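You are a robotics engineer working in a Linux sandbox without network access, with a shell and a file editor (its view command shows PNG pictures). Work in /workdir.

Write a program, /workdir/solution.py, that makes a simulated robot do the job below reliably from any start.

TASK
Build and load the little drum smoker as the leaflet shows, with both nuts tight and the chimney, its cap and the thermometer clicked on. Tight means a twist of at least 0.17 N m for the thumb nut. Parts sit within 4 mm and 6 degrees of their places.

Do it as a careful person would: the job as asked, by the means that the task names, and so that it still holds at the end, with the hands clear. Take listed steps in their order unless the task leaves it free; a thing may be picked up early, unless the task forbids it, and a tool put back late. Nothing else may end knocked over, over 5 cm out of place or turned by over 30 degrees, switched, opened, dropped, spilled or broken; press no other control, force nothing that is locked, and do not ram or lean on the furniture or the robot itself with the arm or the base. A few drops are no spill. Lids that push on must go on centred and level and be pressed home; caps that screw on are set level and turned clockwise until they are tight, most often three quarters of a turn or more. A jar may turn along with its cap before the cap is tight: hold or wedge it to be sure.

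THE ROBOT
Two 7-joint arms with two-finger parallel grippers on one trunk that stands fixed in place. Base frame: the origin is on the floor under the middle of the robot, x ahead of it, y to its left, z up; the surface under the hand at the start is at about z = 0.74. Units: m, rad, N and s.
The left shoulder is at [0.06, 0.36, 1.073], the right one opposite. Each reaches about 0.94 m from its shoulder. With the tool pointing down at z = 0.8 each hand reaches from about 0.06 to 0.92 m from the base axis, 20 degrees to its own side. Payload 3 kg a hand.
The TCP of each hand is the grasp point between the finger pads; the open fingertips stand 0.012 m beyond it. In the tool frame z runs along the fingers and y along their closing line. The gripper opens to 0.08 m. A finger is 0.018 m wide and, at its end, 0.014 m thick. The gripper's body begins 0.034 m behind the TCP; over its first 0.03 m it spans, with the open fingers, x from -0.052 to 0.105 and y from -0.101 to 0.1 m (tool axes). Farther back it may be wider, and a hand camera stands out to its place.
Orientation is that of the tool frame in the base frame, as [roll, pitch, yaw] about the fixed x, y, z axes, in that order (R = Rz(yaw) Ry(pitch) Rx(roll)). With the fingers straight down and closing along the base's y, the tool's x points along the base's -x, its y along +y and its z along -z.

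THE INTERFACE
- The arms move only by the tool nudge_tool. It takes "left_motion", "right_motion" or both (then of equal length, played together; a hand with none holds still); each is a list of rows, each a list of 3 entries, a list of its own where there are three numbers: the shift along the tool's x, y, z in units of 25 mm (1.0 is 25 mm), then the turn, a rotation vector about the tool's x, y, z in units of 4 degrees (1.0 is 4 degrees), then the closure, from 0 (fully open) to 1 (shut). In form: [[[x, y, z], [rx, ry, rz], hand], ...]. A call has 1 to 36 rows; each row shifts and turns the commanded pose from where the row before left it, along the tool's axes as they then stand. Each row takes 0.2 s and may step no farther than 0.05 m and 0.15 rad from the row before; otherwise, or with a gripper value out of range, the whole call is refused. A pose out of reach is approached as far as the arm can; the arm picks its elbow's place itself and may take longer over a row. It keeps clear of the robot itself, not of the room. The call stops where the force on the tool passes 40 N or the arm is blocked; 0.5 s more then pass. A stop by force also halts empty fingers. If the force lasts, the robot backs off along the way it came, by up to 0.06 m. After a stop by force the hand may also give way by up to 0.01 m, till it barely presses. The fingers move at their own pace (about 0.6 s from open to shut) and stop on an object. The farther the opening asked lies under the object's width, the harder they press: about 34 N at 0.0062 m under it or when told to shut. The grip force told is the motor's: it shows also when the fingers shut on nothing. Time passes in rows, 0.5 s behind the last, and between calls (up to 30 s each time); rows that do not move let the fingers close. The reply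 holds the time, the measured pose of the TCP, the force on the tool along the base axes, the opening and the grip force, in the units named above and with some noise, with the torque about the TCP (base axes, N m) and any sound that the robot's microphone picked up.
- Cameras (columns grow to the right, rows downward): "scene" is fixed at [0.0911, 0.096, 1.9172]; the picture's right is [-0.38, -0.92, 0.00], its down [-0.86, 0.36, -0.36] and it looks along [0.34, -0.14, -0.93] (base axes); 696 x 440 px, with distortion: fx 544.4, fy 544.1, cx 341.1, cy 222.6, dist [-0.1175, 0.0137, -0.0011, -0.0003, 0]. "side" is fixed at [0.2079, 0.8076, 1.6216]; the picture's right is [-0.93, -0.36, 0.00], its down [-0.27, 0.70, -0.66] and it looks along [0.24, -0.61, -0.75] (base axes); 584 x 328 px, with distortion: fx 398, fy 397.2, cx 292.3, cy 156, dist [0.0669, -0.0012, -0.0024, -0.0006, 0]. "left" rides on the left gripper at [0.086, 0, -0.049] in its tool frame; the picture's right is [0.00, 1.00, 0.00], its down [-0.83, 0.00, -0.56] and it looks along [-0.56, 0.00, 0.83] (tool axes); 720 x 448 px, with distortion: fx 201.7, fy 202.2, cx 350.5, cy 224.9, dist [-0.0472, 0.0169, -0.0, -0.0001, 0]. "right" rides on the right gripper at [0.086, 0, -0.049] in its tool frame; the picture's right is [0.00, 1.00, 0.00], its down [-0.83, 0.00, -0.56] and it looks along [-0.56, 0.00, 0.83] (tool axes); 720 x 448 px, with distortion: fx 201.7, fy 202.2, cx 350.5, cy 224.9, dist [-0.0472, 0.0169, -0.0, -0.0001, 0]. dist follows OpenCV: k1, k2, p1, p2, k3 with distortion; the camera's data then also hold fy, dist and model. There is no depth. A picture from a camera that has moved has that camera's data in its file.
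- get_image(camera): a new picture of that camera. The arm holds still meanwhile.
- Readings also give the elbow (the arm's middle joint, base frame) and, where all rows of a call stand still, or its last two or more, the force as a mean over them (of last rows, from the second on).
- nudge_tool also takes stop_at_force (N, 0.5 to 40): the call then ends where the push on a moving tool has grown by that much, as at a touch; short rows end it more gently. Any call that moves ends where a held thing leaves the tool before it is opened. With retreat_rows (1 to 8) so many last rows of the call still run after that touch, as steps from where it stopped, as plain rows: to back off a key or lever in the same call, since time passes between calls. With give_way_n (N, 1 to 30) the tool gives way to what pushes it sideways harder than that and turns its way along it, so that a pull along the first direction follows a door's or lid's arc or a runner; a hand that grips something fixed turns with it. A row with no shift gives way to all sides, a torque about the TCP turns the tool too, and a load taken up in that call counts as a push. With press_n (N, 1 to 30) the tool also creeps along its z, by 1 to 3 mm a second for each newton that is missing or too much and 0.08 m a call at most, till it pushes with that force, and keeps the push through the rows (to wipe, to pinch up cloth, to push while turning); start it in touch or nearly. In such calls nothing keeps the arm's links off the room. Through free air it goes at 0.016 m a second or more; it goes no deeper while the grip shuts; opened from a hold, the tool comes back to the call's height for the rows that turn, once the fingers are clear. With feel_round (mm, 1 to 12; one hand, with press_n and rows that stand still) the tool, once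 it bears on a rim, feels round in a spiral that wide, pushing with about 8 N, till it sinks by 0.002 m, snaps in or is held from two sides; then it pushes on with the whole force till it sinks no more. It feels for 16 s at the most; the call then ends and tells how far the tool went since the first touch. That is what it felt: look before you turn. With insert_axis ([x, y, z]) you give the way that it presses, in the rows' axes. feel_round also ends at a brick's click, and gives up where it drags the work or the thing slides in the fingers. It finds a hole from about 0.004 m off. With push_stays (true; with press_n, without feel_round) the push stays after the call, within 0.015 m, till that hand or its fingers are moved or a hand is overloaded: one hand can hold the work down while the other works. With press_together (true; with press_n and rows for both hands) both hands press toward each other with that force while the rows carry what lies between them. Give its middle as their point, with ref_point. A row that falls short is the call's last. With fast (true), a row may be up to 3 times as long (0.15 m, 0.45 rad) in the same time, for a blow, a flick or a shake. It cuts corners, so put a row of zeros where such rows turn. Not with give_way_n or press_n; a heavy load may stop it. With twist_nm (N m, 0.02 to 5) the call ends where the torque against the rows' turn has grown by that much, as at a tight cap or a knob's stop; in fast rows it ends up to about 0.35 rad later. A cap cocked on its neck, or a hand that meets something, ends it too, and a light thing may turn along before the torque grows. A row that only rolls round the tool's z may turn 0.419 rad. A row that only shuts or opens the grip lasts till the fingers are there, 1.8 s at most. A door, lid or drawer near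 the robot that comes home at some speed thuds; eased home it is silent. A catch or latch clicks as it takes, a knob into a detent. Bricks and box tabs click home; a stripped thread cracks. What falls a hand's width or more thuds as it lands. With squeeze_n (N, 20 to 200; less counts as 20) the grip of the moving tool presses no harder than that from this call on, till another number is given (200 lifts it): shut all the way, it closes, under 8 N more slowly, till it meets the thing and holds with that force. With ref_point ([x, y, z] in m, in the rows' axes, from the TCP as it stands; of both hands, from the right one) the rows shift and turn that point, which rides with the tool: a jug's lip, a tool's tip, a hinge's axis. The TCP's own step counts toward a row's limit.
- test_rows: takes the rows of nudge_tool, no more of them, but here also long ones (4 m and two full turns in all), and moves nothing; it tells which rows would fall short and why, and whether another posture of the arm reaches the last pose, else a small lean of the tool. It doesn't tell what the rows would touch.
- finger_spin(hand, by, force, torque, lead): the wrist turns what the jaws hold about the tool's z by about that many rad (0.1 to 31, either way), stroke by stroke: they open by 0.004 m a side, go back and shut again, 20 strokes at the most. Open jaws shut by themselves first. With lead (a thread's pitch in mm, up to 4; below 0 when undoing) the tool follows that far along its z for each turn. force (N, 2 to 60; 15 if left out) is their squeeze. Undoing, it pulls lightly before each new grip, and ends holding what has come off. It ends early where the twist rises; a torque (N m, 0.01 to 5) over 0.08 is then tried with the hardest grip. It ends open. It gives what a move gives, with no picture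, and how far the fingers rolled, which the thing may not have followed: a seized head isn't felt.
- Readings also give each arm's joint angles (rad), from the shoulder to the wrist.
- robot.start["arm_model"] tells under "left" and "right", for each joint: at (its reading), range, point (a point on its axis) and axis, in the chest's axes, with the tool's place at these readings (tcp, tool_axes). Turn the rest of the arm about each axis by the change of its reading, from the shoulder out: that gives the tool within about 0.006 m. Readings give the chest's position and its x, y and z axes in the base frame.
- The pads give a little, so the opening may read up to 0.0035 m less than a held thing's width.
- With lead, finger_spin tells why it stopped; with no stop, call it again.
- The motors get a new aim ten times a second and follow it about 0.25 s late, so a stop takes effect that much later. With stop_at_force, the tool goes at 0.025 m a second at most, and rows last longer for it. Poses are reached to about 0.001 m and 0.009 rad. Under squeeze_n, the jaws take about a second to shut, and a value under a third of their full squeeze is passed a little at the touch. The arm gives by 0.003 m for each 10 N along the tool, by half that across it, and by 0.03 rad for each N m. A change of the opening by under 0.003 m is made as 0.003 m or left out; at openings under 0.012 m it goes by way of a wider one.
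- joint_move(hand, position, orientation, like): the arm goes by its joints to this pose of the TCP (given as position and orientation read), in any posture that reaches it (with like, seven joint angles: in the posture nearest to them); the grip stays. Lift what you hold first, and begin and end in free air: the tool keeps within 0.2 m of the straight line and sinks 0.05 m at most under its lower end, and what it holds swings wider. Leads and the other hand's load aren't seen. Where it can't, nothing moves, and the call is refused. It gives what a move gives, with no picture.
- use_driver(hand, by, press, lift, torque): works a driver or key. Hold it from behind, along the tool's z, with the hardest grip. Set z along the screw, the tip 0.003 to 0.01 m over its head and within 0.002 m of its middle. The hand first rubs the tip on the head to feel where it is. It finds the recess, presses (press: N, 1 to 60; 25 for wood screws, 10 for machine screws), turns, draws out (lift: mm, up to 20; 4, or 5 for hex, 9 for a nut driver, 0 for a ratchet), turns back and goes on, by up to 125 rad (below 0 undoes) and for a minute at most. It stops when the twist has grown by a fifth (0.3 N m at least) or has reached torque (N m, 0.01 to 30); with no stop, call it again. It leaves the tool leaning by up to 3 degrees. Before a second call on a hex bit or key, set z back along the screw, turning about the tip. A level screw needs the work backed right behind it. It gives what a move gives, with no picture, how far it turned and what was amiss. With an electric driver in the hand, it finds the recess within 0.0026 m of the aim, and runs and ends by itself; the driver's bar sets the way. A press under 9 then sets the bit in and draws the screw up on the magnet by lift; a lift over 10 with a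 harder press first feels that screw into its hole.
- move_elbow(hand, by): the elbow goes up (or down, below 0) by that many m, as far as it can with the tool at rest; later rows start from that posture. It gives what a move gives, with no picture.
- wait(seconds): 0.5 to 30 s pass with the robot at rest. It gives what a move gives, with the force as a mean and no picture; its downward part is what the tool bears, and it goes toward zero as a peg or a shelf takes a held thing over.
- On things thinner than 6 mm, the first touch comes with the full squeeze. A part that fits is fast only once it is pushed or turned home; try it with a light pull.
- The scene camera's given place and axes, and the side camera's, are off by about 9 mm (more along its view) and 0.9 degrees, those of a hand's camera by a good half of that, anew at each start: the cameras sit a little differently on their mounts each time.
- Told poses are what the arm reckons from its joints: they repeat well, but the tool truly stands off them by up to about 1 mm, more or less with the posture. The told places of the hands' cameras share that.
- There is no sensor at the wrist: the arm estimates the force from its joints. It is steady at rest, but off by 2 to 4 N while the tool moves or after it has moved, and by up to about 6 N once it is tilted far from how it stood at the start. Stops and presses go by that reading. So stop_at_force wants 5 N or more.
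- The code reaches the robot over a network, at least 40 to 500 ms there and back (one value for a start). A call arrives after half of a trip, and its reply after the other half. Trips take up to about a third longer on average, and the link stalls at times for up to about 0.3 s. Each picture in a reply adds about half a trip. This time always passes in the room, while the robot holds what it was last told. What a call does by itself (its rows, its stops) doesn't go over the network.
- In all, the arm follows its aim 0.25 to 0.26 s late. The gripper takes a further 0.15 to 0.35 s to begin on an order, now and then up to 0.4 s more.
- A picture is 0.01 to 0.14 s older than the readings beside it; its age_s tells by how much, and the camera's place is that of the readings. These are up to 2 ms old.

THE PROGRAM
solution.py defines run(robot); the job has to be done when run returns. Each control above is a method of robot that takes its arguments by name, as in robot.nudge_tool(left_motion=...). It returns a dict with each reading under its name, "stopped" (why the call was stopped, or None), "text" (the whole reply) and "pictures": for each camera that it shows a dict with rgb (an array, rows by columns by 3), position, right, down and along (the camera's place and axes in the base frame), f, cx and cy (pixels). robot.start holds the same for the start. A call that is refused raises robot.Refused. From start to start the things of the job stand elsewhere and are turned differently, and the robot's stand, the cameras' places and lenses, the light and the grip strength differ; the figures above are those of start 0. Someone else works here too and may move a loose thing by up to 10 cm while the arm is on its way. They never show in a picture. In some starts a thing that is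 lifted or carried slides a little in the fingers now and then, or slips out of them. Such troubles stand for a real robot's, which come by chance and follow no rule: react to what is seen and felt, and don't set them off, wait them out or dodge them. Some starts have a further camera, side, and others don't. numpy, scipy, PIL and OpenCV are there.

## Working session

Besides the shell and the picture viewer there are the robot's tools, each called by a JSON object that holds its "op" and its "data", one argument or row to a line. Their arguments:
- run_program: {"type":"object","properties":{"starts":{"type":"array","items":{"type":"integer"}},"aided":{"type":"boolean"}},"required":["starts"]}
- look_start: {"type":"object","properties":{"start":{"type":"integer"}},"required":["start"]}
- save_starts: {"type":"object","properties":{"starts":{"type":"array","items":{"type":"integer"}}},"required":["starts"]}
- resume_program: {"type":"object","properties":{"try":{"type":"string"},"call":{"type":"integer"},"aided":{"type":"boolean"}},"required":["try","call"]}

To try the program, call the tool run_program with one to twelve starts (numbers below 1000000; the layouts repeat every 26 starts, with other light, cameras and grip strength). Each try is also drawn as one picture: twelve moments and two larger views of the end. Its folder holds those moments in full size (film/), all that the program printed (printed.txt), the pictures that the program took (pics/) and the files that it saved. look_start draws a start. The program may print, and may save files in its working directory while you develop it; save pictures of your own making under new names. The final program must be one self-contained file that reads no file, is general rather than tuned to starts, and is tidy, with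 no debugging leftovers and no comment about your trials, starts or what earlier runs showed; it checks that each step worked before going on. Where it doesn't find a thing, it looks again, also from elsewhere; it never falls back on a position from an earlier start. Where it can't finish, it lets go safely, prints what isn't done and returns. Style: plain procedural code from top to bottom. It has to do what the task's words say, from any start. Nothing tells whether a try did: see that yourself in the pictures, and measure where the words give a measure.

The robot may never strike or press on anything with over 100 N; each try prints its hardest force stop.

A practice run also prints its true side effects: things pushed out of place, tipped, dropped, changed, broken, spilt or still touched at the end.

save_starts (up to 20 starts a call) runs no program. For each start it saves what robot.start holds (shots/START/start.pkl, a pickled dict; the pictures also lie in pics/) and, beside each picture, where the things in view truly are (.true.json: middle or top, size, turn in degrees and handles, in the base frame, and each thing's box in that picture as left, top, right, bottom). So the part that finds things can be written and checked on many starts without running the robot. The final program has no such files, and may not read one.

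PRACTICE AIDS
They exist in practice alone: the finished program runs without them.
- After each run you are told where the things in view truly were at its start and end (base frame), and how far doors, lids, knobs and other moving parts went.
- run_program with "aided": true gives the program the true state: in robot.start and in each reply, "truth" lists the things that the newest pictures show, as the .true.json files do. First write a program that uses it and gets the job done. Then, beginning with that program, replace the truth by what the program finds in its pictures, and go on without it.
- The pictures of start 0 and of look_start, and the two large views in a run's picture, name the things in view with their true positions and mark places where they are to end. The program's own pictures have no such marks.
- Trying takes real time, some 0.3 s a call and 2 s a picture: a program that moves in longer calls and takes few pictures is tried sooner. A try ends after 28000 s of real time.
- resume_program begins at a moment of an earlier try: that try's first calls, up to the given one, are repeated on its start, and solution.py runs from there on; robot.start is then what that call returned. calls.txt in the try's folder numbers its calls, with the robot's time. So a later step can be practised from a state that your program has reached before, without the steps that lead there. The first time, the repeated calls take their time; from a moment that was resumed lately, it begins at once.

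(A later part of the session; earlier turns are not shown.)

```bash
cd /workdir; cat src/d_see.py src/e_calib.py src/f_find.py
```

```text
# ---------------------------------------------------------------- pictures

CONTRAST = np.array([(0.5, 2, 0), (0.5, -2, -2), (0.5, 0, 2)])
mount = dict(left=np.eye(4), right=np.eye(4))
fixed = {}


def make_view(hand, picture):
    told = shift(*np.multiply(picture['position'], 1000))
    told[:3, :3] = Rotation.from_matrix(np.c_[picture['right'], picture['down'], picture['along']]).as_matrix()
    view = dict(hand=hand, tool=told @ inv(CAMERA), gap=gap(hand), image=np.float32(picture['rgb']),
                focal=np.array([picture['f'], picture['fy']]), centre=np.array([picture['cx'], picture['cy']]),
                dist=picture['dist'][:4])
    view.update(grain=grain(view['image']), masks={})
    bias[hand] = apart(told_tool(hand), view['tool'])
    return view


def look(hand):
    """A new picture from the hand, taken once the arm has come to rest."""
    time.sleep(0.35)
    return make_view(hand, now['robot'].get_image(camera=hand)['pictures'][hand])


def grain(image):
    """For each pixel the direction of its edge, as the cosine and sine of twice its angle; weak edges count less."""
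    smooth = cv2.GaussianBlur(np.sqrt(image + 6), (0, 0), 0.8)
    gx, gy = (cv2.Sobel(smooth, -1, *order) for order in ((1, 0), (0, 1)))
    xx, yy, xy = (product.sum(2) for product in (gx * gx, gy * gy, gx * gy))
    return np.dstack([xx - yy, 2 * xy]) / (xx + yy + 4 * np.median(xx + yy) + 6)[..., None]


def tint(colours):
    logs = np.log(colours + 12)
    return np.concatenate([logs[..., [0, 2]] - logs[..., [1]], logs.mean(-1, keepdims=True)], -1)


def likeness(colour, tints, slack=(0.16, 0.18, 0.55)):
    return np.exp(-(((tints - fixed['mat tint'] - colour) / slack) ** 2).sum(-1))


def mask(view, colour):
    """How like this colour each pixel is, in light or shade."""
    if colour not in view['masks']:
        tints = tint(cv2.GaussianBlur(view['image'], (0, 0), 0.7))
        view['masks'][colour] = np.float32(likeness(colour, tints, (0.13, 0.16, 1.1)))
    return view['masks'][colour]


def clutter(view):
    """For each pixel, how far the edges around it run all ways, as they do at a small part."""
    if 'clutter' not in view:
        soft = cv2.GaussianBlur(np.dstack([view['grain'], np.linalg.norm(view['grain'], axis=2)]), (0, 0), 7)
        view['clutter'] = np.float32(soft[..., 2] - np.linalg.norm(soft[..., :2], axis=2))
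    return view['clutter']


def camera(view):
    return view['tool'] @ mount[view['hand']] @ CAMERA


def project(view, points):
    x, y, z = np.moveaxis(apply(inv(camera(view)), points), -1, 0)
    x, y = np.clip([x, y] / np.maximum(z, 1e-3), -2.5, 2.5)
    k1, k2, p1, p2 = view['dist']
    r = x * x + y * y
    scale = 1 + k1 * r + k2 * r * r + 2 * (p1 * y + p2 * x)
    return np.stack([x * scale + p2 * r, y * scale + p1 * r], -1) * view['focal'] + view['centre']


def sample(image, pixels):
    pixels = np.float32(pixels)
    flat = pixels.reshape(-1, 2)
    padded = np.resize(flat, (len(flat) // 1000 + 1, 1000, 2))
    values = cv2.remap(image, padded, None, cv2.INTER_LINEAR)
    return values.reshape(padded.size // 2, -1)[:len(flat)].reshape(*pixels.shape[:-1], -1)


def in_picture(view, pixels):
    return ((pixels > 4) & (pixels < np.array(view['image'].shape[1::-1]) - 5)).all(-1)


def in_sight(view, points, things):
    """Which points the camera sees past its own hand and the things."""
    eye = camera(view)[:3, 3]
    seen = in_picture(view, project(view, points))
    rays, lengths = unit(eye - points), np.linalg.norm(eye - points, axis=1)
    for other in [dict(jaws(round(view['gap'])), pose=view['tool'])] + things:
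        near = seen & (np.linalg.norm(np.cross(centre(other) - points, rays), axis=1) < other['radius'])
        if near.any():
            T = inv(other['pose'])
            seen[near] = first_hit(other['solids'], apply(T, points[near]), rays[near] @ T[:3, :3].T)[0] > lengths[near]
    return seen


def seen_edges(part, view, others, spacing=3.0):
    """The part's edges that show in the view, about spacing pixels apart: points, tangents, outline marks."""
    eye = apply(inv(part['pose']), camera(view)[:3, 3])
    step = max(spacing * np.linalg.norm(eye) / view['focal'][0], part['radius'] / 25)
    points, tangents, outline = edges(part['solids'], eye, step)
    seen = in_sight(view, apply(part['pose'], points), others + [part])
    return points[seen], tangents[seen], outline[seen]


def normals(view, points, tangents):
    pixels = project(view, points)
    along = unit(project(view, points + 0.1 * tangents) - pixels)
    return pixels, along[..., ::-1] * (-1, 1)


def edge_support(view, points, tangents, shifts):
    """For each shift of the points, how well the picture's edges run along them, as a sum over the points."""
    across = normals(view, points, tangents)[1]
    wanted = np.c_[across[:, 0] ** 2 - across[:, 1] ** 2, 2 * across.prod(1)]
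    return (sample(view['grain'], project(view, points + shifts[:, None])) * wanted).sum((1, 2))


def colour_support(view, points, tangents, shifts, middle, colour):
    """For each shift of an outline, how much more the colour shows just inside it than just outside, as a sum."""
    pixels, across = normals(view, points, tangents)
    out = 2 * across * np.sign((across * (pixels - project(view, middle))).sum(1, keepdims=True))
    pixels = project(view, points + shifts[:, None])
    return (sample(mask(view, colour), pixels - out) - sample(mask(view, colour), pixels + out)).sum((1, 2))


def edge_offsets(view, points, tangents, reach):
    """Rows for a least-squares fit: pixels per mm of each point, pixels to the nearest edge, and a weight."""
    pixels, across = normals(view, points, tangents)
    offsets = np.arange(-reach - 1.5, reach + 1.6, 0.5)
    line = pixels[:, None] + offsets[:, None] * across[:, None]
    colours = sum(sample(view['image'], line + side * across[:, None, ::-1] * (-1, 1)) for side in (-1.2, 0, 1.2)) / 3
    colours = colours @ CONTRAST
    slope = np.linalg.norm(colours[:, 4:] - colours[:, :-4] + colours[:, 3:-1] - colours[:, 1:-3], axis=2) / 3
    before, here, after, offsets = slope[:, :-2], slope[:, 1:-1], slope[:, 2:], offsets[3:-3]
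    merit = ((here >= after) & (here > before)) * np.sqrt(here) * np.exp(-1.5 * (offsets / reach) ** 2)
    best = np.arange(len(points)), merit.argmax(1)
    found = offsets[best[1]] + ((before - after) / np.minimum(before - 2 * here + after, -1e-6))[best].clip(-2, 2) / 4
    rates = np.stack([((project(view, points + 0.01 * e) - pixels) * across).sum(1) * 100 for e in (X, Y, Z)], 1)
    return rates, found, (merit[best] > 0) * np.clip(here[best] / 15, 0, 1) ** 2


def pose_rates(rates, points, T):
    """Pixels per step of the pose T that carries the points."""
    return np.c_[rates, np.radians(np.cross(points - T[:3, 3], rates))]


def robust_step(rates, offsets, weights, reach, drift, leeway):
    """The step that best explains the offsets, while drift plus step stays within about leeway."""
    step, stiffness = np.zeros(len(drift)), 2 / np.square(leeway)
    for _ in range(5):
        trust = weights / (1 + (3 * (offsets - rates @ step) / reach) ** 2) ** 2
        step = np.linalg.solve(rates.T @ (rates * trust[:, None]) + np.diag(stiffness),
                               rates.T @ (trust * offsets) - stiffness * drift)
    return step


def grid(half, step, heights=(0,)):
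    line = np.arange(-half, half + step / 2, step)
    return np.stack(np.meshgrid(line, line, heights), -1).reshape(-1, 3)


def scan(part, views, others, shifts):
    """The share of the part's edges that the views bear out, for each shift of the part."""
    total, count = np.zeros(len(shifts)), 15
    for view in views:
        points, tangents, outline = seen_edges(part, view, others, 5)
        points, tangents = apply(part['pose'], points), tangents @ part['pose'][:3, :3].T
        count += len(points)
        if len(points):
            total += edge_support(view, points, tangents, shifts)
        if outline.any() and part['kind'] in COLOURS:
            total += 0.7 * colour_support(view, points[outline], tangents[outline], shifts, centre(part),
                                          COLOURS[part['kind']])
    return total / count


def slide(part, views, others, shifts):
    """The part, moved by the shift that the views bear out best."""
    support = scan(part, views, others, shifts)
    return dict(part, pose=shift(*shifts[support.argmax()]) @ part['pose'], support=support.max())


def fit(part, views, others, leeway, reaches=(4, 3, 2, 1.5)):
    """The part, moved so that its edges lie on those in the views; leeway is in mm and degrees."""
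    T = part['pose']
    for reach in reaches:
        found = []
        for view in views:
            points, tangents, _ = seen_edges(dict(part, pose=T), view, others)
            if len(points):
                points = apply(T, points)
                rates, offsets, weights = edge_offsets(view, points, tangents @ T[:3, :3].T, reach)
                found.append((pose_rates(rates, points, T), offsets, weights))
        if found:
            T = nudged(T, robust_step(*map(np.concatenate, zip(*found)), reach, apart(part['pose'], T), leeway))
    part = dict(part, pose=T)
    return dict(part, support=scan(part, views, others, np.zeros((1, 3)))[0])


def best(parts):
    return max(parts, key=lambda part: part['support'])


def track(part, views, others, shifts, leeway, guesses=(), margin=0.08):
    """The part near its expected pose, unless it matches better by the margin after a shift of it or of a guess."""
    kept = fit(part, views, others, np.minimum(leeway, 0.4), (2, 1.5))
    moved = best([slide(start, views, others, shifts) for start in [part, *guesses]])
    moved = fit(moved, views, others, leeway, (3, 2, 1.5))
    return moved if moved['support'] > kept['support'] + margin else kept


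# ---------------------------------------------------------------- where the hand cameras truly sit

def fingertip_edges(width):
    """Points and tangents of the edges that the open fingertips show to their camera, in the tool's axes."""
    lines = np.array([[(10.3, 2, 8.2), (10.3, 11.6, 8.2)], [(10.3, 8.2, -4.6), (10.3, 8.2, 6.2)],
                      [(10.3, 13.1, -4.6), (10.3, 13.1, 6.2)], [(-6.5, 1.5, -6.6), (-6.5, 5.8, -6.6)],
                      [(-4.5, 7.3, -6.6), (8.3, 7.3, -6.6)]]) + Y * width / 2
    starts, ends = np.vstack([lines, lines * (1, -1, 1)]).transpose(1, 0, 2)
    points = np.linspace(starts, ends, 8).reshape(-1, 3)
    return points, np.tile(unit(ends - starts), (8, 1))


def mount_rates(rates, points, view):
    """Pixels per step of the camera's mount."""
    world = -pose_rates(rates, points, view['tool'] @ mount[view['hand']])
    return world @ np.kron(np.eye(2), view['tool'][:3, :3])


def calibrate(hand, views, parts):
    """Sets the camera's mount so that the fingertips and the parts look right in all views; returns the parts."""
    blend = np.mean([view['image'] for view in views], 0)
    fingers = dict(views[0], tool=np.eye(4), image=blend, grain=grain(blend))
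    tips, tip_tangents = fingertip_edges(np.mean([view['gap'] for view in views]))
    if np.allclose(mount[hand], np.eye(4)):
        shifts = grid(14, 1, np.arange(-14, 15))
        mount[hand] = shift(*-shifts[edge_support(fingers, tips, tip_tangents, shifts).argmax()])
        parts = [slide(part, views[:3], [], grid(21, 3, np.arange(-21, 22, 3))) for part in parts]
    first = [part['pose'] for part in parts]
    leeway = np.r_[10, 10, 10, 1, 1, 1, np.tile((20, 20, 20, 1, 1, 5), len(parts))]
    for reach in 4, 3, 3, 2, 2, 1.5:
        rates, offsets, weights = edge_offsets(fingers, tips, tip_tangents, reach)
        found = [(np.c_[mount_rates(rates, tips, fingers), np.zeros((len(tips), 6 * len(parts)))], offsets, 3 * weights)]
        for view in views:
            for k, part in enumerate(parts):
                points, tangents, _ = seen_edges(part, view, parts[:k] + parts[k + 1:])
                if len(points):
                    points = apply(part['pose'], points)
                    rates, offsets, weights = edge_offsets(view, points, tangents @ part['pose'][:3, :3].T, reach)
                    own = np.kron(np.eye(len(parts))[k], pose_rates(rates, points, part['pose']))
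                    found.append((np.c_[mount_rates(rates, points, view), own], offsets, weights))
        drift = np.concatenate([apart(np.eye(4), mount[hand])] + [apart(T, p['pose']) for T, p in zip(first, parts)])
        steps = robust_step(*map(np.concatenate, zip(*found)), reach, drift, leeway).reshape(-1, 6)
        mount[hand] = nudged(mount[hand], steps[0])
        parts = [dict(part, pose=nudged(part['pose'], step)) for part, step in zip(parts, steps[1:])]
    return parts


# ---------------------------------------------------------------- finding things

# Per kind: the heights and the radius of the patch that shows it, the tilts it can rest at, its period in yaw.
LOOKS = dict(drum=((10,), 60, (0, 8), 180), lid=((20,), 60, (0, 7), 360), basket=((5,), 50, (0, 7), 90),
             briquette=((10,), 10, (0, 90), 0), chunk=((10,), 8, (0, 90), 0), chimney=((12, 42), 9, (90, 0), 0),
             nut=((12,), 7, (0, 90, 180), 0), cap=((8,), 10, (0, 180), 0), rod=((12,), 3, (90,), 0),
             thermometer=((31, 15), 10, (0, 57, 90, 180), 0), hanger=((10,), 9, (93,), 0))
SURE = 0.55
world = []


def obstacles(*but):
    return [part for part in world if not any(part is other for other in but)]


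def mat_level():
    return fixed['level']


def ground(points, margin=0):
    """The height of the mat or the table under the points; margin widens the mat."""
    on_mat = (np.abs(apply(inv(fixed['mat']['pose']), points)[..., :2]) < SHAPES['mat'][0]['high'][:2] + margin).all(-1)
    return mat_level() - MAT_THICKNESS * ~on_mat


def behind_leaflet(points, margin):
    x, y, _ = apply(inv(fixed['leaflet']['pose']), points).T
    return (np.abs(x) < 204 + 5 * margin) & (y > -margin)


def best_views(views, place, others, count=5):
    """The nearest views that show this place."""
    probes = place + grid(10, 10)
    ranked = sorted(views, key=lambda view: np.linalg.norm(camera(view)[:3, 3] - place))
    return [view for view in ranked if in_sight(view, probes, others).mean() > 0.4][:count]


def looks_at(views, points, others=()):
    """The tint and the clutter at each point, as medians over the views; 9 where no view shows the point."""
    layers = []
    for view in views:
        rays, pixels = unit(points - camera(view)[:3, 3]), project(view, points)
        useful = in_sight(view, points, list(others)) & (rays[:, 2] < -0.6)
        if others:
            useful &= in_sight(view, points + 90 * rays, [fixed['leaflet']])
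        layer = np.c_[tint(sample(view['image'], pixels)), sample(clutter(view), pixels)]
        layers.append(np.where(useful[:, None], layer, 9))
    layers = np.sort(layers, 0)
    middle = np.maximum((layers < 9).sum(0) - 1, 0)[None]
    both_middles = np.take_along_axis(layers, middle // 2, 0) + np.take_along_axis(layers, -(-middle // 2), 0)
    return both_middles[0, :, :3] / 2, both_middles[0, :, 3] / 2


def patches(kind, views, others, around, half, count):
    """Places near around where something unknown shows: by turns one with this kind's colour and a cluttered one."""
    heights, radius = LOOKS[kind][:2]
    step = 4 if radius < 20 else 10
    places = grid(half, step) + (*around[:2], mat_level())
    x, y, _ = apply(inv(fixed['mat']['pose']), places).T
    free = (np.abs(x) < 660) & (y > -205) & (y < 300)
    taken = np.vstack([apply(other['pose'], other['cloud']) for other in others
                       if other['kind'] not in ('leaflet', 'block', 'rests')])
    free[free] = KDTree(taken[:, :2]).query(places[free, :2], distance_upper_bound=5)[0] > 5
    merits, side = 0, int(len(places) ** 0.5)
    for height in heights:
        merit = np.tile(1.0 * (free & ~behind_leaflet(places + height * Z, 12)), (2, 1))
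        for hiding in [], others:
            hopeful = merit.max(0) > 0.1
            if hopeful.any():
                tints, cluttered = looks_at(views, places[hopeful] + height * Z, hiding)
                plain = likeness((0, 0, 0), tints, (0.12, 0.16, 0.45)) + likeness(WOOD, tints, (0.2, 0.2, 0.9))
                coloured = likeness(COLOURS[kind], tints) + 0.3 * (plain < 0.4)
                merit[:, hopeful] = np.array([coloured, cluttered]) * (cluttered < 9)
        blur = np.array([0, 1, 1]) * radius / step / 1.5
        merits = np.maximum(merits, ndimage.gaussian_filter(merit.reshape(2, side, side), blur).reshape(2, -1))
    found = []
    for merit in [*merits] * count:
        if merit.max() > 0.1:
            found.append(places[merit.argmax()] + heights[0] * Z)
            merit[np.linalg.norm((places - found[-1])[:, :2], axis=1) < radius + 14] = 0
    return found


def resting(kind, place, tilt, yaw):
    """The part as it would rest on the mat with its middle over this place."""
    T = spin(yaw) @ spin(tilt, Y)
    x, y, _ = place - apply(T, MODELS[kind]['middle'])
    return thing(kind, shift(x, y, mat_level() - apply(T, MODELS[kind]['cloud'])[:, 2].min()) @ T)


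def turn_to_match(part, views, others, period):
    """The part, turned about its axis to where its ears, pegs or sockets show."""
    body, details = dict(part, solids=part['solids'][:1]), dict(part, solids=part['solids'][1:])
    yaws = np.arange(0, period, 250 / part['radius'])
    support = [scan(dict(details, pose=part['pose'] @ spin(yaw)), views, others + [body], np.zeros((1, 3))) for yaw in yaws]
    return dict(part, pose=part['pose'] @ spin(yaws[np.argmax(support)]))


def identify(kind, place, views, others):
    """The best match for a part of this kind near the place."""
    radius, tilts, period = LOOKS[kind][1:]
    views = best_views(views, place, others)
    if period:
        shifts = grid(40, 4, (0, -6, -MAT_THICKNESS))
        bodies = [dict(resting(kind, place, tilt, yaw), solids=SHAPES[kind][:1])
                  for tilt in tilts for yaw in range(0, 360, 45 if tilt else 360)]
        body = fit(best([slide(body, views, others, shifts) for body in bodies]), views, others, (5, 5, 5, 4, 4, 0.01))
        part = turn_to_match(thing(kind, body['pose']), views, others, period)
        return fit(part, views, others, (5, 5, 5, 3, 3, 5))
    levels = np.arange(ground(place, -15), ground(place, 15) + 1, 4) - mat_level()
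    shifts = grid(12, 3, np.r_[levels, {'thermometer': [6], 'rod': [9.5]}.get(kind, [])])
    along = {'rod': (-50, -25, 0, 25, 50), 'hanger': (-10, 15, 40)}.get(kind, (0,))
    span = 180 if kind in ('briquette', 'chunk', 'chimney', 'rod') else 360
    if len(levels) > 1 and span == 180 and kind != 'rod':
        tilts += (70, 110)
    matches = []
    for tilt in tilts:
        yaws = np.arange(0, span, 15 if tilt % 180 else span) + heading(fixed['mat']['pose'][:3, 0])
        starts = [resting(kind, place, tilt, yaw) for yaw in yaws]
        part = best([slide(start, views, others, np.vstack([shifts + start['pose'][:3, 2] * d for d in along]))
                     for start in starts])
        matches.append(settle(part, views, others))
        if matches[-1]['support'] > 0.62:
            break
    return best(matches)


def play_at_rest(part, rise):
    """The leeway for fitting a part that rests on a level surface, whose height is known to within rise."""
    period = LOOKS[part['kind']][-1]
    at_edge = ground(centre(part), -20) != ground(centre(part), 20)
    tilt = 5 if at_edge else 1 if period else 0.3
    return 5, 5, 2 if at_edge else rise, tilt, tilt, 10 if period or 20 < lean(part['pose']) < 160 else 0.01


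def settle(part, views, others):
    return fit(part, views, others, play_at_rest(part, 0.05 if part['kind'] == 'rod' else 2), (3, 2, 2, 1.5))


def discounted(part):
    """The match, trusted less where the leaflet's drawings may have made it."""
    points = apply(part['pose'], part['cloud'])
    return dict(part, support=part['support'] - 0.12 * behind_leaflet(points, 25).any() - behind_leaflet(points, -3).any())


def find(kind, views, others, count=1, around=None, half=680):
    """Up to count parts of this kind that show in the views."""
    around = fixed['mat']['pose'][:3, 3] if around is None else around
    found = []
    for place in patches(kind, views, others, around, half, count + 7):
        sure = [part for part in found if part['support'] > SURE]
        if all(distance(part['solids'], apply(inv(part['pose']), [place])) > 16 for part in sure):
            found.append(discounted(identify(kind, place, views, others + sure)))
            if sum(part['support'] > SURE for part in found) == count:
                break
    return sorted(found, key=lambda part: -part['support'])


def hunt(kind, guess, views, half, yaws=(0,)):
    """The fixture of this kind, looked for within half of the guessed pose."""
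    if kind != 'mat':
        views = best_views(views, apply(guess, MODELS[kind]['middle']), [], 4)
    tile = min(half, 40)
    starts = [thing(kind, nudged(guess, np.r_[at, yaw * Z])) for at in grid(half - tile, 2 * tile) for yaw in yaws]
    part = best([slide(part, views, obstacles(), grid(tile, min(4, tile / 3))) for part in starts])
    return fit(part, views, obstacles(), (20, 20, 2, 0.3, 0.3, 5))
```

```bash
cd /workdir; cat src/g_plan.py
```

```text
# ---------------------------------------------------------------- planning grips and ways

def round_grips(height, pitches=(0, 12, -12)):
    return [pointing((0, 0, height + abs(pitch) / 8), 0, pitch) for pitch in pitches]


def slanted_grips(height, pitches=(40, 45), aside=4.5):
    """Grips that can take a lying part and set it upright."""
    return [pointing((-aside * np.sign(pitch), 0, height), 0, pitch) for pitch in pitches]


def side_grips(height, aside=4.5):
    """Grips that can move a lying part."""
    return slanted_grips(height, (65, 90, 115, -65, -90, -115), aside)


def end_grips(length, aside):
    """Grips that can move a lying part by its two ends."""
    return [shift(-aside, 0, length / 2) @ LYING @ spin(roll) for roll in (90, -90)]


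def from_below(grips, length):
    """The same grips from the part's other end."""
    return [shift(z=length) @ OVER @ grip for grip in grips]


def turns(period):
    return [spin(yaw) for yaw in range(0, 360, period)]


def wide(width, *lists, cost=0, fits=True):
    return [dict(width=width, tool=T, cost=cost, fits=fits) for T in itertools.chain(*lists)]


LEANING = 22, -25, -40, -52
LYING, OVER = spin(90, Y), spin(180, X)
END_OVER_END = shift(z=48) @ OVER
# Per kind: the grips, each with the width between the jaws, the tool's pose on the part, a cost if it is shallow, and
# whether it serves to fit the part or only to move it on the mat.
GRIPS = dict(
    basket=wide(36, [spin(45) @ T for T in round_grips(17, (0, 8, -8))])
    + wide(36, [spin(45) @ T for T in round_grips(17, (-20, -30))], fits=False),
    briquette=wide(32, round_grips(27)) + wide(32, round_grips(33, (0, 8, -8)), cost=4)
    + wide(32, round_grips(27, LEANING), slanted_grips(30), side_grips(17), fits=False)
    + wide(34.6, end_grips(34.6, 7), cost=2, fits=False),
    chunk=wide(28, round_grips(29)) + wide(28, round_grips(36, (0, 8, -8)), cost=4)
    + wide(28, round_grips(29, LEANING), slanted_grips(32), side_grips(19), fits=False)
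    + wide(38.4, end_grips(38.4, 7), cost=2, fits=False),
    drum=wide(2.5, [spin(at) @ pointing((0, 73.75, 106), yaw, pitch)
                    for at in (0, -25, 25) for yaw in (0, 180) for pitch in (0, 8, -8)]),
    nut=wide(24.5, slanted_grips(21.5, (15, 20), 4), round_grips(21, (0,)))
    + wide(24.5, round_grips(22, LEANING), slanted_grips(18, (40,)), side_grips(15),
           from_below(slanted_grips(14, (30,), 3), 22.7), fits=False),
    rod=wide(10, [shift(z=along) @ inv(LYING) @ T for along in (0, -20, 20, -30, 30)
                  for T in round_grips(5) + round_grips(9, (0,))]),
    hanger=wide(14, round_grips(15), slanted_grips(17, (43,), 9)),
    lid=wide(26, [turn @ T for turn in turns(30) for T in round_grips(57)]),
    thermometer=wide(35, round_grips(33, (0, 12, -12, 25)), slanted_grips(33, (35, 45), 2), side_grips(32, 0),
                     from_below(slanted_grips(33, (30,), 3), 41))
    + wide(35, round_grips(38), slanted_grips(38, (30,), 2), round_grips(34, LEANING[1:]), cost=2)
    + wide(12.4, [shift(-21, 0, 32.2) @ spin(100, Y) @ spin(roll) for roll in (90, -90)], cost=4),
    chimney=wide(29, round_grips(37), slanted_grips(36), side_grips(24), from_below(slanted_grips(36), 48))
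    + wide(29, round_grips(37, LEANING), fits=False) + wide(48, end_grips(48, 12), cost=2, fits=False),
    cap=wide(36.4, round_grips(14), round_grips(15.5, (0,)), slanted_grips(11, (40,)),
             from_below(slanted_grips(8, (30,), 2), 12)) + wide(36.4, round_grips(15, LEANING), fits=False))
# Per kind: the turns that leave the part as it is.
ALIKE = dict(dict.fromkeys(GRIPS, turns(15)), basket=turns(90), drum=turns(180), hanger=turns(180), lid=turns(360),
             briquette=turns(15) + from_below(turns(15), 34.6), chunk=turns(15) + from_below(turns(15), 38.4),
             rod=[flip @ spin(roll) for flip in (np.eye(4), OVER) for roll in (0, -8, 8, -15, 15)])
MARGIN = 6
PARK = {hand: pointing((660, 1.3 * SHOULDER[hand][1], 1060)) for hand in HANDS}
loads = {}


@lru_cache(None)
def outline_box(kind):
    cloud = MODELS[kind]['cloud']
    return model([box(*zip(cloud.min(0), cloud.max(0)))], 30)


def clearance(T, width, others, load=None):
    """How near the hand at T, with its load, comes to the ground and to the others; 25 stands for far."""
    least = 25
    bodies = [(jaws(round(width)), T), (WRIST, T)] + ([(outline_box(load['kind']), T @ load['pose'])] if load else [])
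    for body, at in bodies:
        points = apply(at, body['cloud'])
        least = min(least, (points[:, 2] - ground(points, 8)).min())
        low, high, back = body['cloud'].min(0) - 25, body['cloud'].max(0) + 25, inv(at)
        for other in others:
            middle = apply(back, centre(other))
            if np.linalg.norm(middle - np.clip(middle, low, high)) < other['radius']:
                points = apply(back @ other['pose'], other['cloud'])
                least = min(least, distance(body['solids'], points[((points > low) & (points < high)).all(1)]))
    return least


def stretch(hand, T):
    """How far the upper arm and the forearm together have to span; they can span 720."""
    x, y, z = apply(inv(T), SHOULDER[hand])
    return np.hypot(z + 207, np.hypot(x, y) - 88)


def fold(hand, T):
    """The least span on the way straight up from T; the arm folds down to 205."""
    return stretch(hand, raised(T, max(SHOULDER[hand][2] - apply(T, -207 * Z)[2], 0)))


def strain(hand, T):
    """How awkward a pose is for the arm: stretched, folded, twisted, slanted or far over on the other arm's side."""
    slant, wrist = 180 - lean(T), T[:3, 3] - 207 * T[:3, 2]
    if slant > 56 or abs(wrist[1]) > 680:
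        return np.inf
    span, least = stretch(hand, T), fold(hand, T)
    twist = abs(wrist_yaw(hand, T) - heading(T[:3, 3] - SHOULDER[hand]) - MID_YAW[hand])
    across = max(-np.sign(SHOULDER[hand][1]) * wrist[1], 0)
    if span > 706 or least < 213 or twist > 140 or across > 205:
        return np.inf
    return np.square([max(span - 620, 0) / 50, max(290 - least, 0) / 35, twist / 110, across / 150]).sum() + slant / 12


def ranked(hand, poses, width, others):
    """The hand's two best among these tool poses, with their costs."""
    strains = [max(strain(hand, T), strain(hand, raised(T, 60))) for T in poses]
    found = []
    for k in np.argsort(strains):
        if strains[k] == np.inf or len(found) == 2 and strains[k] + 12 / 25 > found[1][0]:
            break
        room = min(clearance(raised(poses[k], height), width, others) for height in (0, 25))
        if room > 0.5:
            found = sorted(found + [(strains[k] + 12 / room, poses[k])], key=lambda item: item[0])[:2]
    return found


def stances(kind, T, others, among=None):
    """For each hand and grip that can hold a part at the pose T, the best tool poses with their costs."""
    found = {}
    for hand, k in itertools.product(HANDS, range(len(GRIPS[kind]))) if among is None else among:
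        grip = GRIPS[kind][k]
        poses = [T @ turn @ grip['tool'] for turn in ALIKE[kind]]
        found[hand, k] = ranked(hand, poses, grip['width'] + MARGIN, others)
    return {key: poses for key, poses in found.items() if poses}


def plans(kind, takes, leaves, shunned=()):
    """Ways to carry a part in one grip, the cheapest first: cost, hand, grip, tool poses to take and to leave it."""
    found = []
    for hand, k in [key for key in takes if key in leaves]:
        grip = GRIPS[kind][k]
        lever = np.linalg.norm(grip['tool'][:3, 3] - MODELS[kind]['middle']) / 20 + grip['cost']
        for (a, take), (b, leave) in itertools.product(takes[hand, k], leaves[hand, k]):
            again = sum(hand == same and np.linalg.norm(apart(take, T)) < 35 for same, T in shunned)
            swing = abs(wrist_yaw(hand, take) - wrist_yaw(hand, leave)) / 200
            if again < 3:
                found.append((a + b + lever + swing + 4 * again + 0.5 * parked(hand), hand, grip, take, leave))
    return sorted(found, key=lambda plan: plan[0])


def lifted(hand, T, height):
    """T raised to this height, or as near it as the arm reaches."""
    rises = np.arange(height - T[2, 3], 0, -5)
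    return raised(T, next((rise for rise in rises if stretch(hand, raised(T, rise)) < 713), 0))


def route(hand, start, goal, width, others, load=None):
    """The poses over start and over goal between which the hand passes just clear of everything, if there are any."""
    for room, extra in itertools.product((18, 8), range(0, 330, 15)):
        up, over = (lifted(hand, T, max(start[2, 3], goal[2, 3]) + extra) for T in (start, goal))
        if all(clearance(T, width, others, load) > room for T in way(hand, up, [over], 25, 10)[::-1]):
            return up, over
    return None


def workable(part, candidates):
    """The first plan that the arm can follow, without its cost."""
    for _, hand, grip, take, leave in candidates[:12]:
        park(other_hand(hand))
        load, width = dict(part, pose=inv(grip['tool'])), grip['width'] + 2 * MARGIN
        there = route(hand, tool(hand), raised(take, 60), width, world)
        onward = route(hand, take, raised(leave, 60), width, obstacles(part), load)
        if there and onward and reaches(hand, *there, take, *onward, leave):
            return hand, grip, take, leave
    return None


def free_spots(part, others):
    """Places on the mat with room for the part; roomy ones in easy reach of both hands come first."""
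    places = apply(fixed['mat']['pose'], grid(1, 0.0625) * (400, 150, 0))
    taken = KDTree(np.vstack([apply(other['pose'], other['cloud'])[:, :2] for other in others]))
    size = np.linalg.norm(part['cloud'][:, :2], axis=1).max()
    room = np.minimum(taken.query(places[:, :2])[0] - size, 70)
    far = np.max([np.linalg.norm(places - SHOULDER[hand], axis=1) for hand in HANDS], 0)
    usable = (room > 6) & (ground(places, -0.7 * size - 10) == mat_level())
    spots = []
    for k in np.argsort(np.maximum(far, 720) - 3 * room):
        if usable[k] and all(np.linalg.norm(places[k] - spot) > 45 for spot in spots):
            spots.append(places[k])
    return spots


def stopover(part, goal, leaves, shunned):
    """A plan that moves the part to a place and a pose on the mat from which it is easier to bring to the goal."""
    kind, others = part['kind'], obstacles(part)
    takes = stances(kind, part['pose'], others)
    stands = kind not in ('rod', 'hanger')
    attitudes = [(0, heading(goal[:3, 0]))] * stands
    if LOOKS[kind][-1]:
        attitudes += [(0, heading(part['pose'][:3, 0]) + yaw) for yaw in (0, -60, 60)]
    elif lean(part['pose']) > 20 or not stands:
        attitudes += [(57 if kind == 'thermometer' else 90, yaw) for yaw in (180, 135, 225, 90, 270, 45, 315)]
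    for spot in free_spots(part, others)[:8] if takes else ():
        found, upright = [], stances(kind, resting(kind, spot, 0, 0)['pose'], others) if stands else {}
        for tilt, yaw in attitudes:
            rest, onward = resting(kind, spot, tilt, yaw)['pose'], {**upright, **leaves} if tilt else leaves
            first = plans(kind, takes, stances(kind, rest, others, takes), shunned)
            second = first and plans(kind, stances(kind, rest, others, onward), onward)
            if second:
                found += [(plan[0] + second[0][0] + tilt / 10, *plan[1:]) for plan in first[:3]]
        plan = workable(part, sorted(found, key=lambda plan: plan[0]))
        if plan:
            return plan
    return None


def choose(parts, goal, shunned):
    """One of the parts, the plan that carries it, and whether that leads right to the goal."""
    parts = sorted(parts, key=lambda part: np.linalg.norm(centre(part) - goal[:3, 3]))
    kind = parts[0]['kind']
    for hand in HANDS:
        if arm_twist(hand) > 1.5:
            park(hand)
    fitting = [(hand, k) for hand in HANDS for k, grip in enumerate(GRIPS[kind]) if grip['fits']]
    leaves = stances(kind, goal, obstacles(*parts), fitting)
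    for part in parts:
        takes = stances(kind, part['pose'], obstacles(part), leaves)
        plan = workable(part, plans(kind, takes, leaves, shunned))
        if plan:
            return part, plan, True
    for part in parts:
        plan = stopover(part, goal, leaves, shunned)
        if plan:
            return part, plan, False
        part['doubtful'] = True
    raise Trouble(f'there is no way to take the {kind}')


def hop(hand, goal, within):
    """Goes up, across and down to the goal; quickly if the hand is empty."""
    start, load = tool(hand), loads.get(hand)
    ends = route(hand, start, goal, max(opening[hand], gap(hand)), world, load)
    if not ends:
        raise Trouble(f'the {hand} hand has no clear way')
    up, over = ends
    if load:
        move(hand, raised(start, min(8, (up - start)[2, 3])), up, over, goal, within=within)
    else:
        move(hand, up, up, over, over, goal, goal, step=70, turn=16, within=within, fast=True)


def other_hand(hand):
    return HANDS[hand == 'left']


def parked(hand):
    return miss(hand, PARK[hand]) < 20


def park(hand):
    """Takes the hand out of the other's way, and untwists its arm if need be."""
    try:
        if not parked(hand):
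            hop(hand, PARK[hand], 20)
    except Trouble:
        if clearance(raised(tool(hand), -50), 80, world, loads.get(hand)) < 20:
            raise
    if not parked(hand) or arm_twist(hand) > 0.6:
        call('joint_move', hand=hand, position=(PARK[hand][:3, 3] / 1000).tolist(), orientation=[np.pi, 0, np.pi],
             like=now['robot'].start[hand + '_joint angles'])


def travel(hand, goal, within=6.0):
    """Hops to the goal; an arm that falls short because it is twisted starts anew from its parking place."""
    try:
        hop(hand, goal, within)
    except Trouble:
        if now['reading']['stopped'] or arm_twist(hand) < 0.6:
            raise
        park(hand)
        hop(hand, goal, within)


def views_of(place, height=130, pitch=-12, yaws=None):
    """Pictures of a place from several sides, taken by the nearer hand."""
    hand = min(HANDS, key=lambda hand: np.linalg.norm(place - SHOULDER[hand]))
    park(other_hand(hand))
    opening[hand] = 80
    away, views = (place - SHOULDER[hand]) * (1, 1, 0), []
    over = place + height * Z + unit(away) * (np.clip(np.linalg.norm(away), 300, 700) - np.linalg.norm(away))
    middle = heading(away) + MID_YAW[hand]
    for yaw in yaws or heading(away) + np.array([-60, 0, 60]):
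        T = pointing(over, middle + np.clip(wrap(yaw - middle), -150, 150), pitch)
        while fold(hand, T) < 220:
            T = shift(*10 * unit(away)) @ T
        while clearance(T, 80, world) < 20:
            T = raised(T, 10)
        travel(hand, T, np.inf)
        views.append(look(hand))
    return views
```

```bash
cd /workdir; cat src/h_handle.py src/i_survey.py
```

```text
# ---------------------------------------------------------------- taking and setting down

def forget(part):
    world[:] = obstacles(part)


def carried(hand):
    return dict(loads[hand], pose=tool(hand) @ loads[hand]['pose'])


def holds(hand):
    width = loads[hand]['width']
    return max(width - 4.5, 0.8) < gap(hand) < width + 3


def take(hand, part, grip, T):
    """Grips the part with the tool at about T."""
    kind, expected = part['kind'], dict(part, pose=T @ inv(grip['tool']))
    opening[hand] = max(grip['width'] + 2 * MARGIN, grip['width'] + MARGIN,
                        key=lambda width: min(clearance(T, width, obstacles(part)), 2))
    travel(hand, raised(T, 60))
    seen = track(expected, [look(hand)], obstacles(part), grid(6, 1.5), play_at_rest(expected, 0.4))
    part['doubtful'] = True
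    if seen['support'] < (0.28 if part.get('looked at') else 0.4):
        raise Trouble(f'the {kind} is not where it was')
    T = seen['pose'] @ grip['tool']
    if feel(hand, raised(T, 45), T, step=5, force=9) and feel(hand, T, force=8):
        raise Trouble(f'the fingers met something beside the {kind}')
    opening[hand] = 0
    play(hand, [tool(hand)])
    held = inv(tool(hand)) @ seen['pose']
    loads[hand] = dict(seen, pose=shift(y=-(held @ grip['tool'])[1, 3]) @ held, taken=T, width=grip['width'])
    forget(part)
    if not holds(hand):
        raise Trouble(f'the jaws missed the {kind}')


def measure_load(hand, gripped, view, margin, aside):
    """Sees whether the load still sits in the fingers as it was gripped, or has swung, slid down or slid aside."""
    plumb = spin(heading(-tool(hand)[2, [2, 0]]), -Y)
    shifts = np.array([(x, 0, z) for x in np.arange(-aside, aside + 1, 1.5) for z in np.arange(-5, 16)])
    swing = 4 if gripped['radius'] > 25 or aside else 0.5
    kept, *swung = (dict(gripped, pose=plumb @ spin(k * swing, Y) @ gripped['pose']) for k in (0, -4, -2, 2, 4))
    seen = track(kept, [dict(view, tool=plumb)], [], shifts, (0.2 + aside / 5, 0.4, 2, 1.5, swing, 1.5), swung, margin)
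    loads[hand] = dict(seen, pose=inv(plumb) @ seen['pose'])
    if not holds(hand):
        raise Trouble(f'the {gripped["kind"]} has slipped')


def follow(host, views, hiding=()):
    """Measures the host anew, and moves all that is built along with it."""
    others = obstacles(host) + list(hiding)
    if sum(len(seen_edges(host, view, others)[0]) for view in views) < 30:
        return
    seen = track(host, views, others, grid(8, 2), (2, 2, 0.4, 0.1, 0.1, 1), margin=0)
    if seen['support'] < 0.52:
        others, leeway = [other for other in others if not other.get('home')], (5, 5, 0.5, 0.1, 0.1, 2)
        far = fit(slide(host, views, others, grid(110, 3)), views, others, leeway)
        turned = [slide(dict(far, pose=far['pose'] @ spin(yaw)), views, others, grid(3, 1.5)) for yaw in range(-24, 25, 2)]
        far = fit(best(turned), views, others, leeway, (3, 2, 1.5))
        seen = far if far['support'] > seen['support'] + 0.03 else seen
    if seen['support'] < 0.3:
        raise Trouble(f'the {host["kind"]} does not show where it should')
    step = seen['pose'] @ inv(host['pose'])
    for part in world:
        if part.get('home'):
            part['pose'] = step @ part['pose']


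def lower(hand, host, offset, way_in, within):
    """Brings the load down to within so far of its place on the host."""
    def over(step):
        return host['pose'] @ shift(*step) @ offset @ inv(loads[hand]['pose'])

    def height():
        return tool(hand)[2, 3] - over((0, 0, 0))[2, 3]

    gripped, step = loads[hand], 5 if way_in[0][2] > 40 else 3
    for attempt, (margin, aside) in enumerate(((0.1, 0), (0.04, 9), (0.3, 0))):
        if attempt:
            move(hand, raised(over(way_in[0]), 12), step=10)
        else:
            travel(hand, raised(over(way_in[0]), 12))
        view = look(hand)
        measure_load(hand, gripped, view, margin, aside)
        follow(host, [view], [carried(hand)])
        if clearance(over((0, 0, 0)), gap(hand), world) < -1.5:
            continue
        move(hand, raised(over(way_in[0]), 4), step=6, within=2.5)
        feel(hand, *map(over, way_in), over((0, 0, -2.5)), step=step)
        for search in {}, dict(feel_round=4):
            if height() > within and len(way_in) == 1:
                press(hand, 8, **search)
        if not holds(hand):
            raise Trouble(f'the {gripped["kind"]} has slipped')
        if height() < within:
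            return
    raise Trouble(f'the {gripped["kind"]} does not go in')


def clicked():
    return any('snap' in sound or 'click' in sound for sound in sounds)


def release(hand):
    """Opens the jaws and lifts the hand clear; returns the part that it held."""
    part, T = carried(hand), tool(hand)
    del loads[hand]
    world.append(part)
    opening[hand] = min(max(gap(hand), part['width']) + MARGIN + 2, 80)
    play(hand, [raised(T, height) for height in (0, 8, 18, 30, 48, 65)])
    return part


def set_down(hand, T):
    """Carries the load to the tool pose T and leaves it there, on whatever bears it."""
    travel(hand, raised(T, 20))
    feel(hand, raised(T, -1.5), step=4)
    return release(hand)


def let_go():
    """Puts what a hand holds back where it came from or, failing that, straight down."""
    for hand in list(loads):
        if holds(hand):
            try:
                set_down(hand, loads[hand]['taken'])['doubtful'] = True
            except Trouble:
                if holds(hand):
                    feel(hand, raised(tool(hand), mat_level() - tool(hand)[2, 3]), step=4)
        if hand in loads:
            release(hand)['doubtful'] = True


def confirm(hand, part):
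    """Checks in new pictures that the part sits at its pose."""
    for attempt in range(2):
        views = views_of(centre(part), 90) if attempt else [look(hand)]
        seen = track(part, views, obstacles(part), grid(6, 2, (0, 3, 6)), (2, 2, 2, 3, 3, 3))
        off = apart(part['pose'], seen['pose'])
        limit = 2.8 if part['kind'] == 'hanger' else 4
        if seen['support'] > 0.3 and np.hypot(*off[:2]) < limit and abs(off[2]) < 4 and np.hypot(*off[3:5]) < 6:
            part['pose'] = nudged(part['pose'], off * (1, 1, 0, 0, 0, 1))
            return
    part.update(pose=seen['pose'], doubtful=True)
    raise Trouble(f'the {part["kind"]} does not sit at its place')


# ---------------------------------------------------------------- the survey, and looking again

LOOSE = dict(drum=1, lid=1, basket=1, rod=2, briquette=4, nut=2, cap=1, chunk=1, chimney=1, thermometer=1)
# Tool poses from the base: ahead, outward, up, yaw toward the outside, pitch.
TOUR = [(-70, 0, 190, 0, 0), (-50, 0, 210, 60, 0), (0, 80, 190, -80, 0), (20, 110, 230, 0, -20), (20, 270, 230, 0, -20),
        (0, 420, 230, -30, -20), (-190, 420, 230, 0, -20), (-190, 260, 230, 0, -20), (-190, 100, 230, 0, -20)]
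TABLE_HEIGHT = 740


def tour(hand, place):
    """Pictures of the hand's half of the bench."""
    side, views = np.sign(SHOULDER[hand][1]), []
    for ahead, out, up, yaw, pitch in TOUR:
        move(hand, pointing(place + (ahead, side * out, up), side * yaw, pitch), within=np.inf)
        views.append(look(hand))
    move(hand, PARK[hand], within=20)
    return views


def find_base():
    """Finds the base, calibrates both hand cameras on it, and returns it with pictures of the whole bench."""
    views = [make_view(hand, now['reading']['pictures'][hand]) for hand in HANDS]
    move('left', PARK['left'], within=20)
    for _ in range(3):
        base = best([slide(thing('base', pose(at, -90 * Z)), [view], [], grid(50, 4))
                     for view in views for at in grid(200, 100) + (600, 50, TABLE_HEIGHT + MAT_THICKNESS)])
        tours = {hand: tour(hand, base['pose'][:3, 3]) for hand in HANDS[::-1]}
        left, right = (calibrate(hand, tours[hand], [base])[0]['pose'] for hand in HANDS)
        base, views = thing('base', nudged(left, apart(left, right) / 2)), tours['left'][:2]
        if np.linalg.norm(apart(left, right)) < 4 and scan(base, views, [], np.zeros((1, 3)))[0] > 0.3:
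            return base, tours['left'] + tours['right']
        mount.update(left=np.eye(4), right=np.eye(4))
    raise Trouble('the base was not found')


def survey():
    """Fills the world with what stands on the bench, and returns the base."""
    base, views = find_base()
    world.append(base)
    base['home'], fixed['level'] = True, base['pose'][2, 3]
    fixed['mat'] = hunt('mat', base['pose'] @ shift(0, -73), views, 40)
    fixed['mat tint'] = np.median(looks_at(views, apply(fixed['mat']['pose'], grid(1, 0.1) * (350, 150, 0)))[0], 0)
    for kind, guess, half, yaws in (('rack', shift(-205, -20), 40, [0]), ('block', shift(-205, -190), 6, [0]),
                                    ('leaflet', shift(30, 155, -7) @ spin(-30, X), 80, range(-18, 19, 3))):
        fixed[kind] = hunt(kind, base['pose'] @ guess, views, half, yaws)
        world.append(fixed[kind])
    for along in -60, -20, 20, 60:
        world.append(hunt('hanger', fixed['rack']['pose'] @ shift(0, along, 98) @ spin(90), views, 6))
    for kind, count in LOOSE.items():
        world.extend(part for part in find(kind, views, world, count)[:count] if part['support'] > 0.4)
    for rod in loose_parts('rod'):
        x, y, z = centre(rod)
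        if z > mat_level() + 10:
            world.append(thing('rests', shift(x, y, mat_level()) @ spin(heading(rod['pose'][:3, 2]))))
    return base


def loose_parts(kind):
    return [part for part in world if part['kind'] == kind and not part.get('home')]


def look_for(kind, place, guess=None, half=200):
    """Takes new pictures around the place, and adds the part of this kind that they show to the world."""
    views, found = views_of(np.r_[place[:2], mat_level() + 20], 250 if kind == 'drum' else 130), []
    if guess:
        forget(guess)
        guess = slide(guess, views, world, grid(9, 3, range(-60, 7, 3)))
        found.append(discounted(fit(guess, views, world, (5, 5, 5, 8, 8, 8))))
    if not found or found[0]['support'] < SURE:
        found += find(kind, views, world, 1, place, half)
    if found and best(found)['support'] > 0.4:
        part = best(found)
        if part['support'] < SURE and np.linalg.norm((centre(part) - place)[:2]) > 40 and half > 20:
            look_for(kind, centre(part), part, 20)
        else:
            world.append({**part, 'doubtful': False, 'looked at': True})


def orient_chimney(part):
    """Sees which end of the chimney is its top: that one is bevelled outside, the foot inside."""
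    axis = heading(part['pose'][:3, 2]) if 45 < lean(part['pose']) < 135 else 90
    views = views_of(centre(part), 48, 12, (axis, axis + 180))
    ends = [dict(part, pose=part['pose'] @ turn) for turn in (np.eye(4), END_OVER_END)]
    seen = best([settle(slide(end, views, obstacles(part), grid(3, 1)), views, obstacles(part)) for end in ends])
    part.update(seen if seen['support'] > 0.35 else {'doubtful': True}, oriented=seen['support'] > 0.35)


def at_hand(kind):
    """The loose parts of this kind, after another look at all that is in doubt or missing."""
    for part in [part for part in world if part.get('doubtful')]:
        look_for(part['kind'], centre(part), part)
    for x, y in (0, -120), (250, 0), (-280, -40), (330, -150), (480, 80), (-480, 0), (100, 170):
        if not loose_parts(kind):
            look_for(kind, apply(fixed['mat']['pose'], (x, y, 0)))
    if not loose_parts(kind):
        raise Trouble(f'no {kind} was found')
    for part in loose_parts(kind):
        if kind == 'chimney' and not part.get('oriented'):
            orient_chimney(part)
            if not part['oriented']:
                raise Trouble('the chimney is not where it was')
    return loose_parts(kind)
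```

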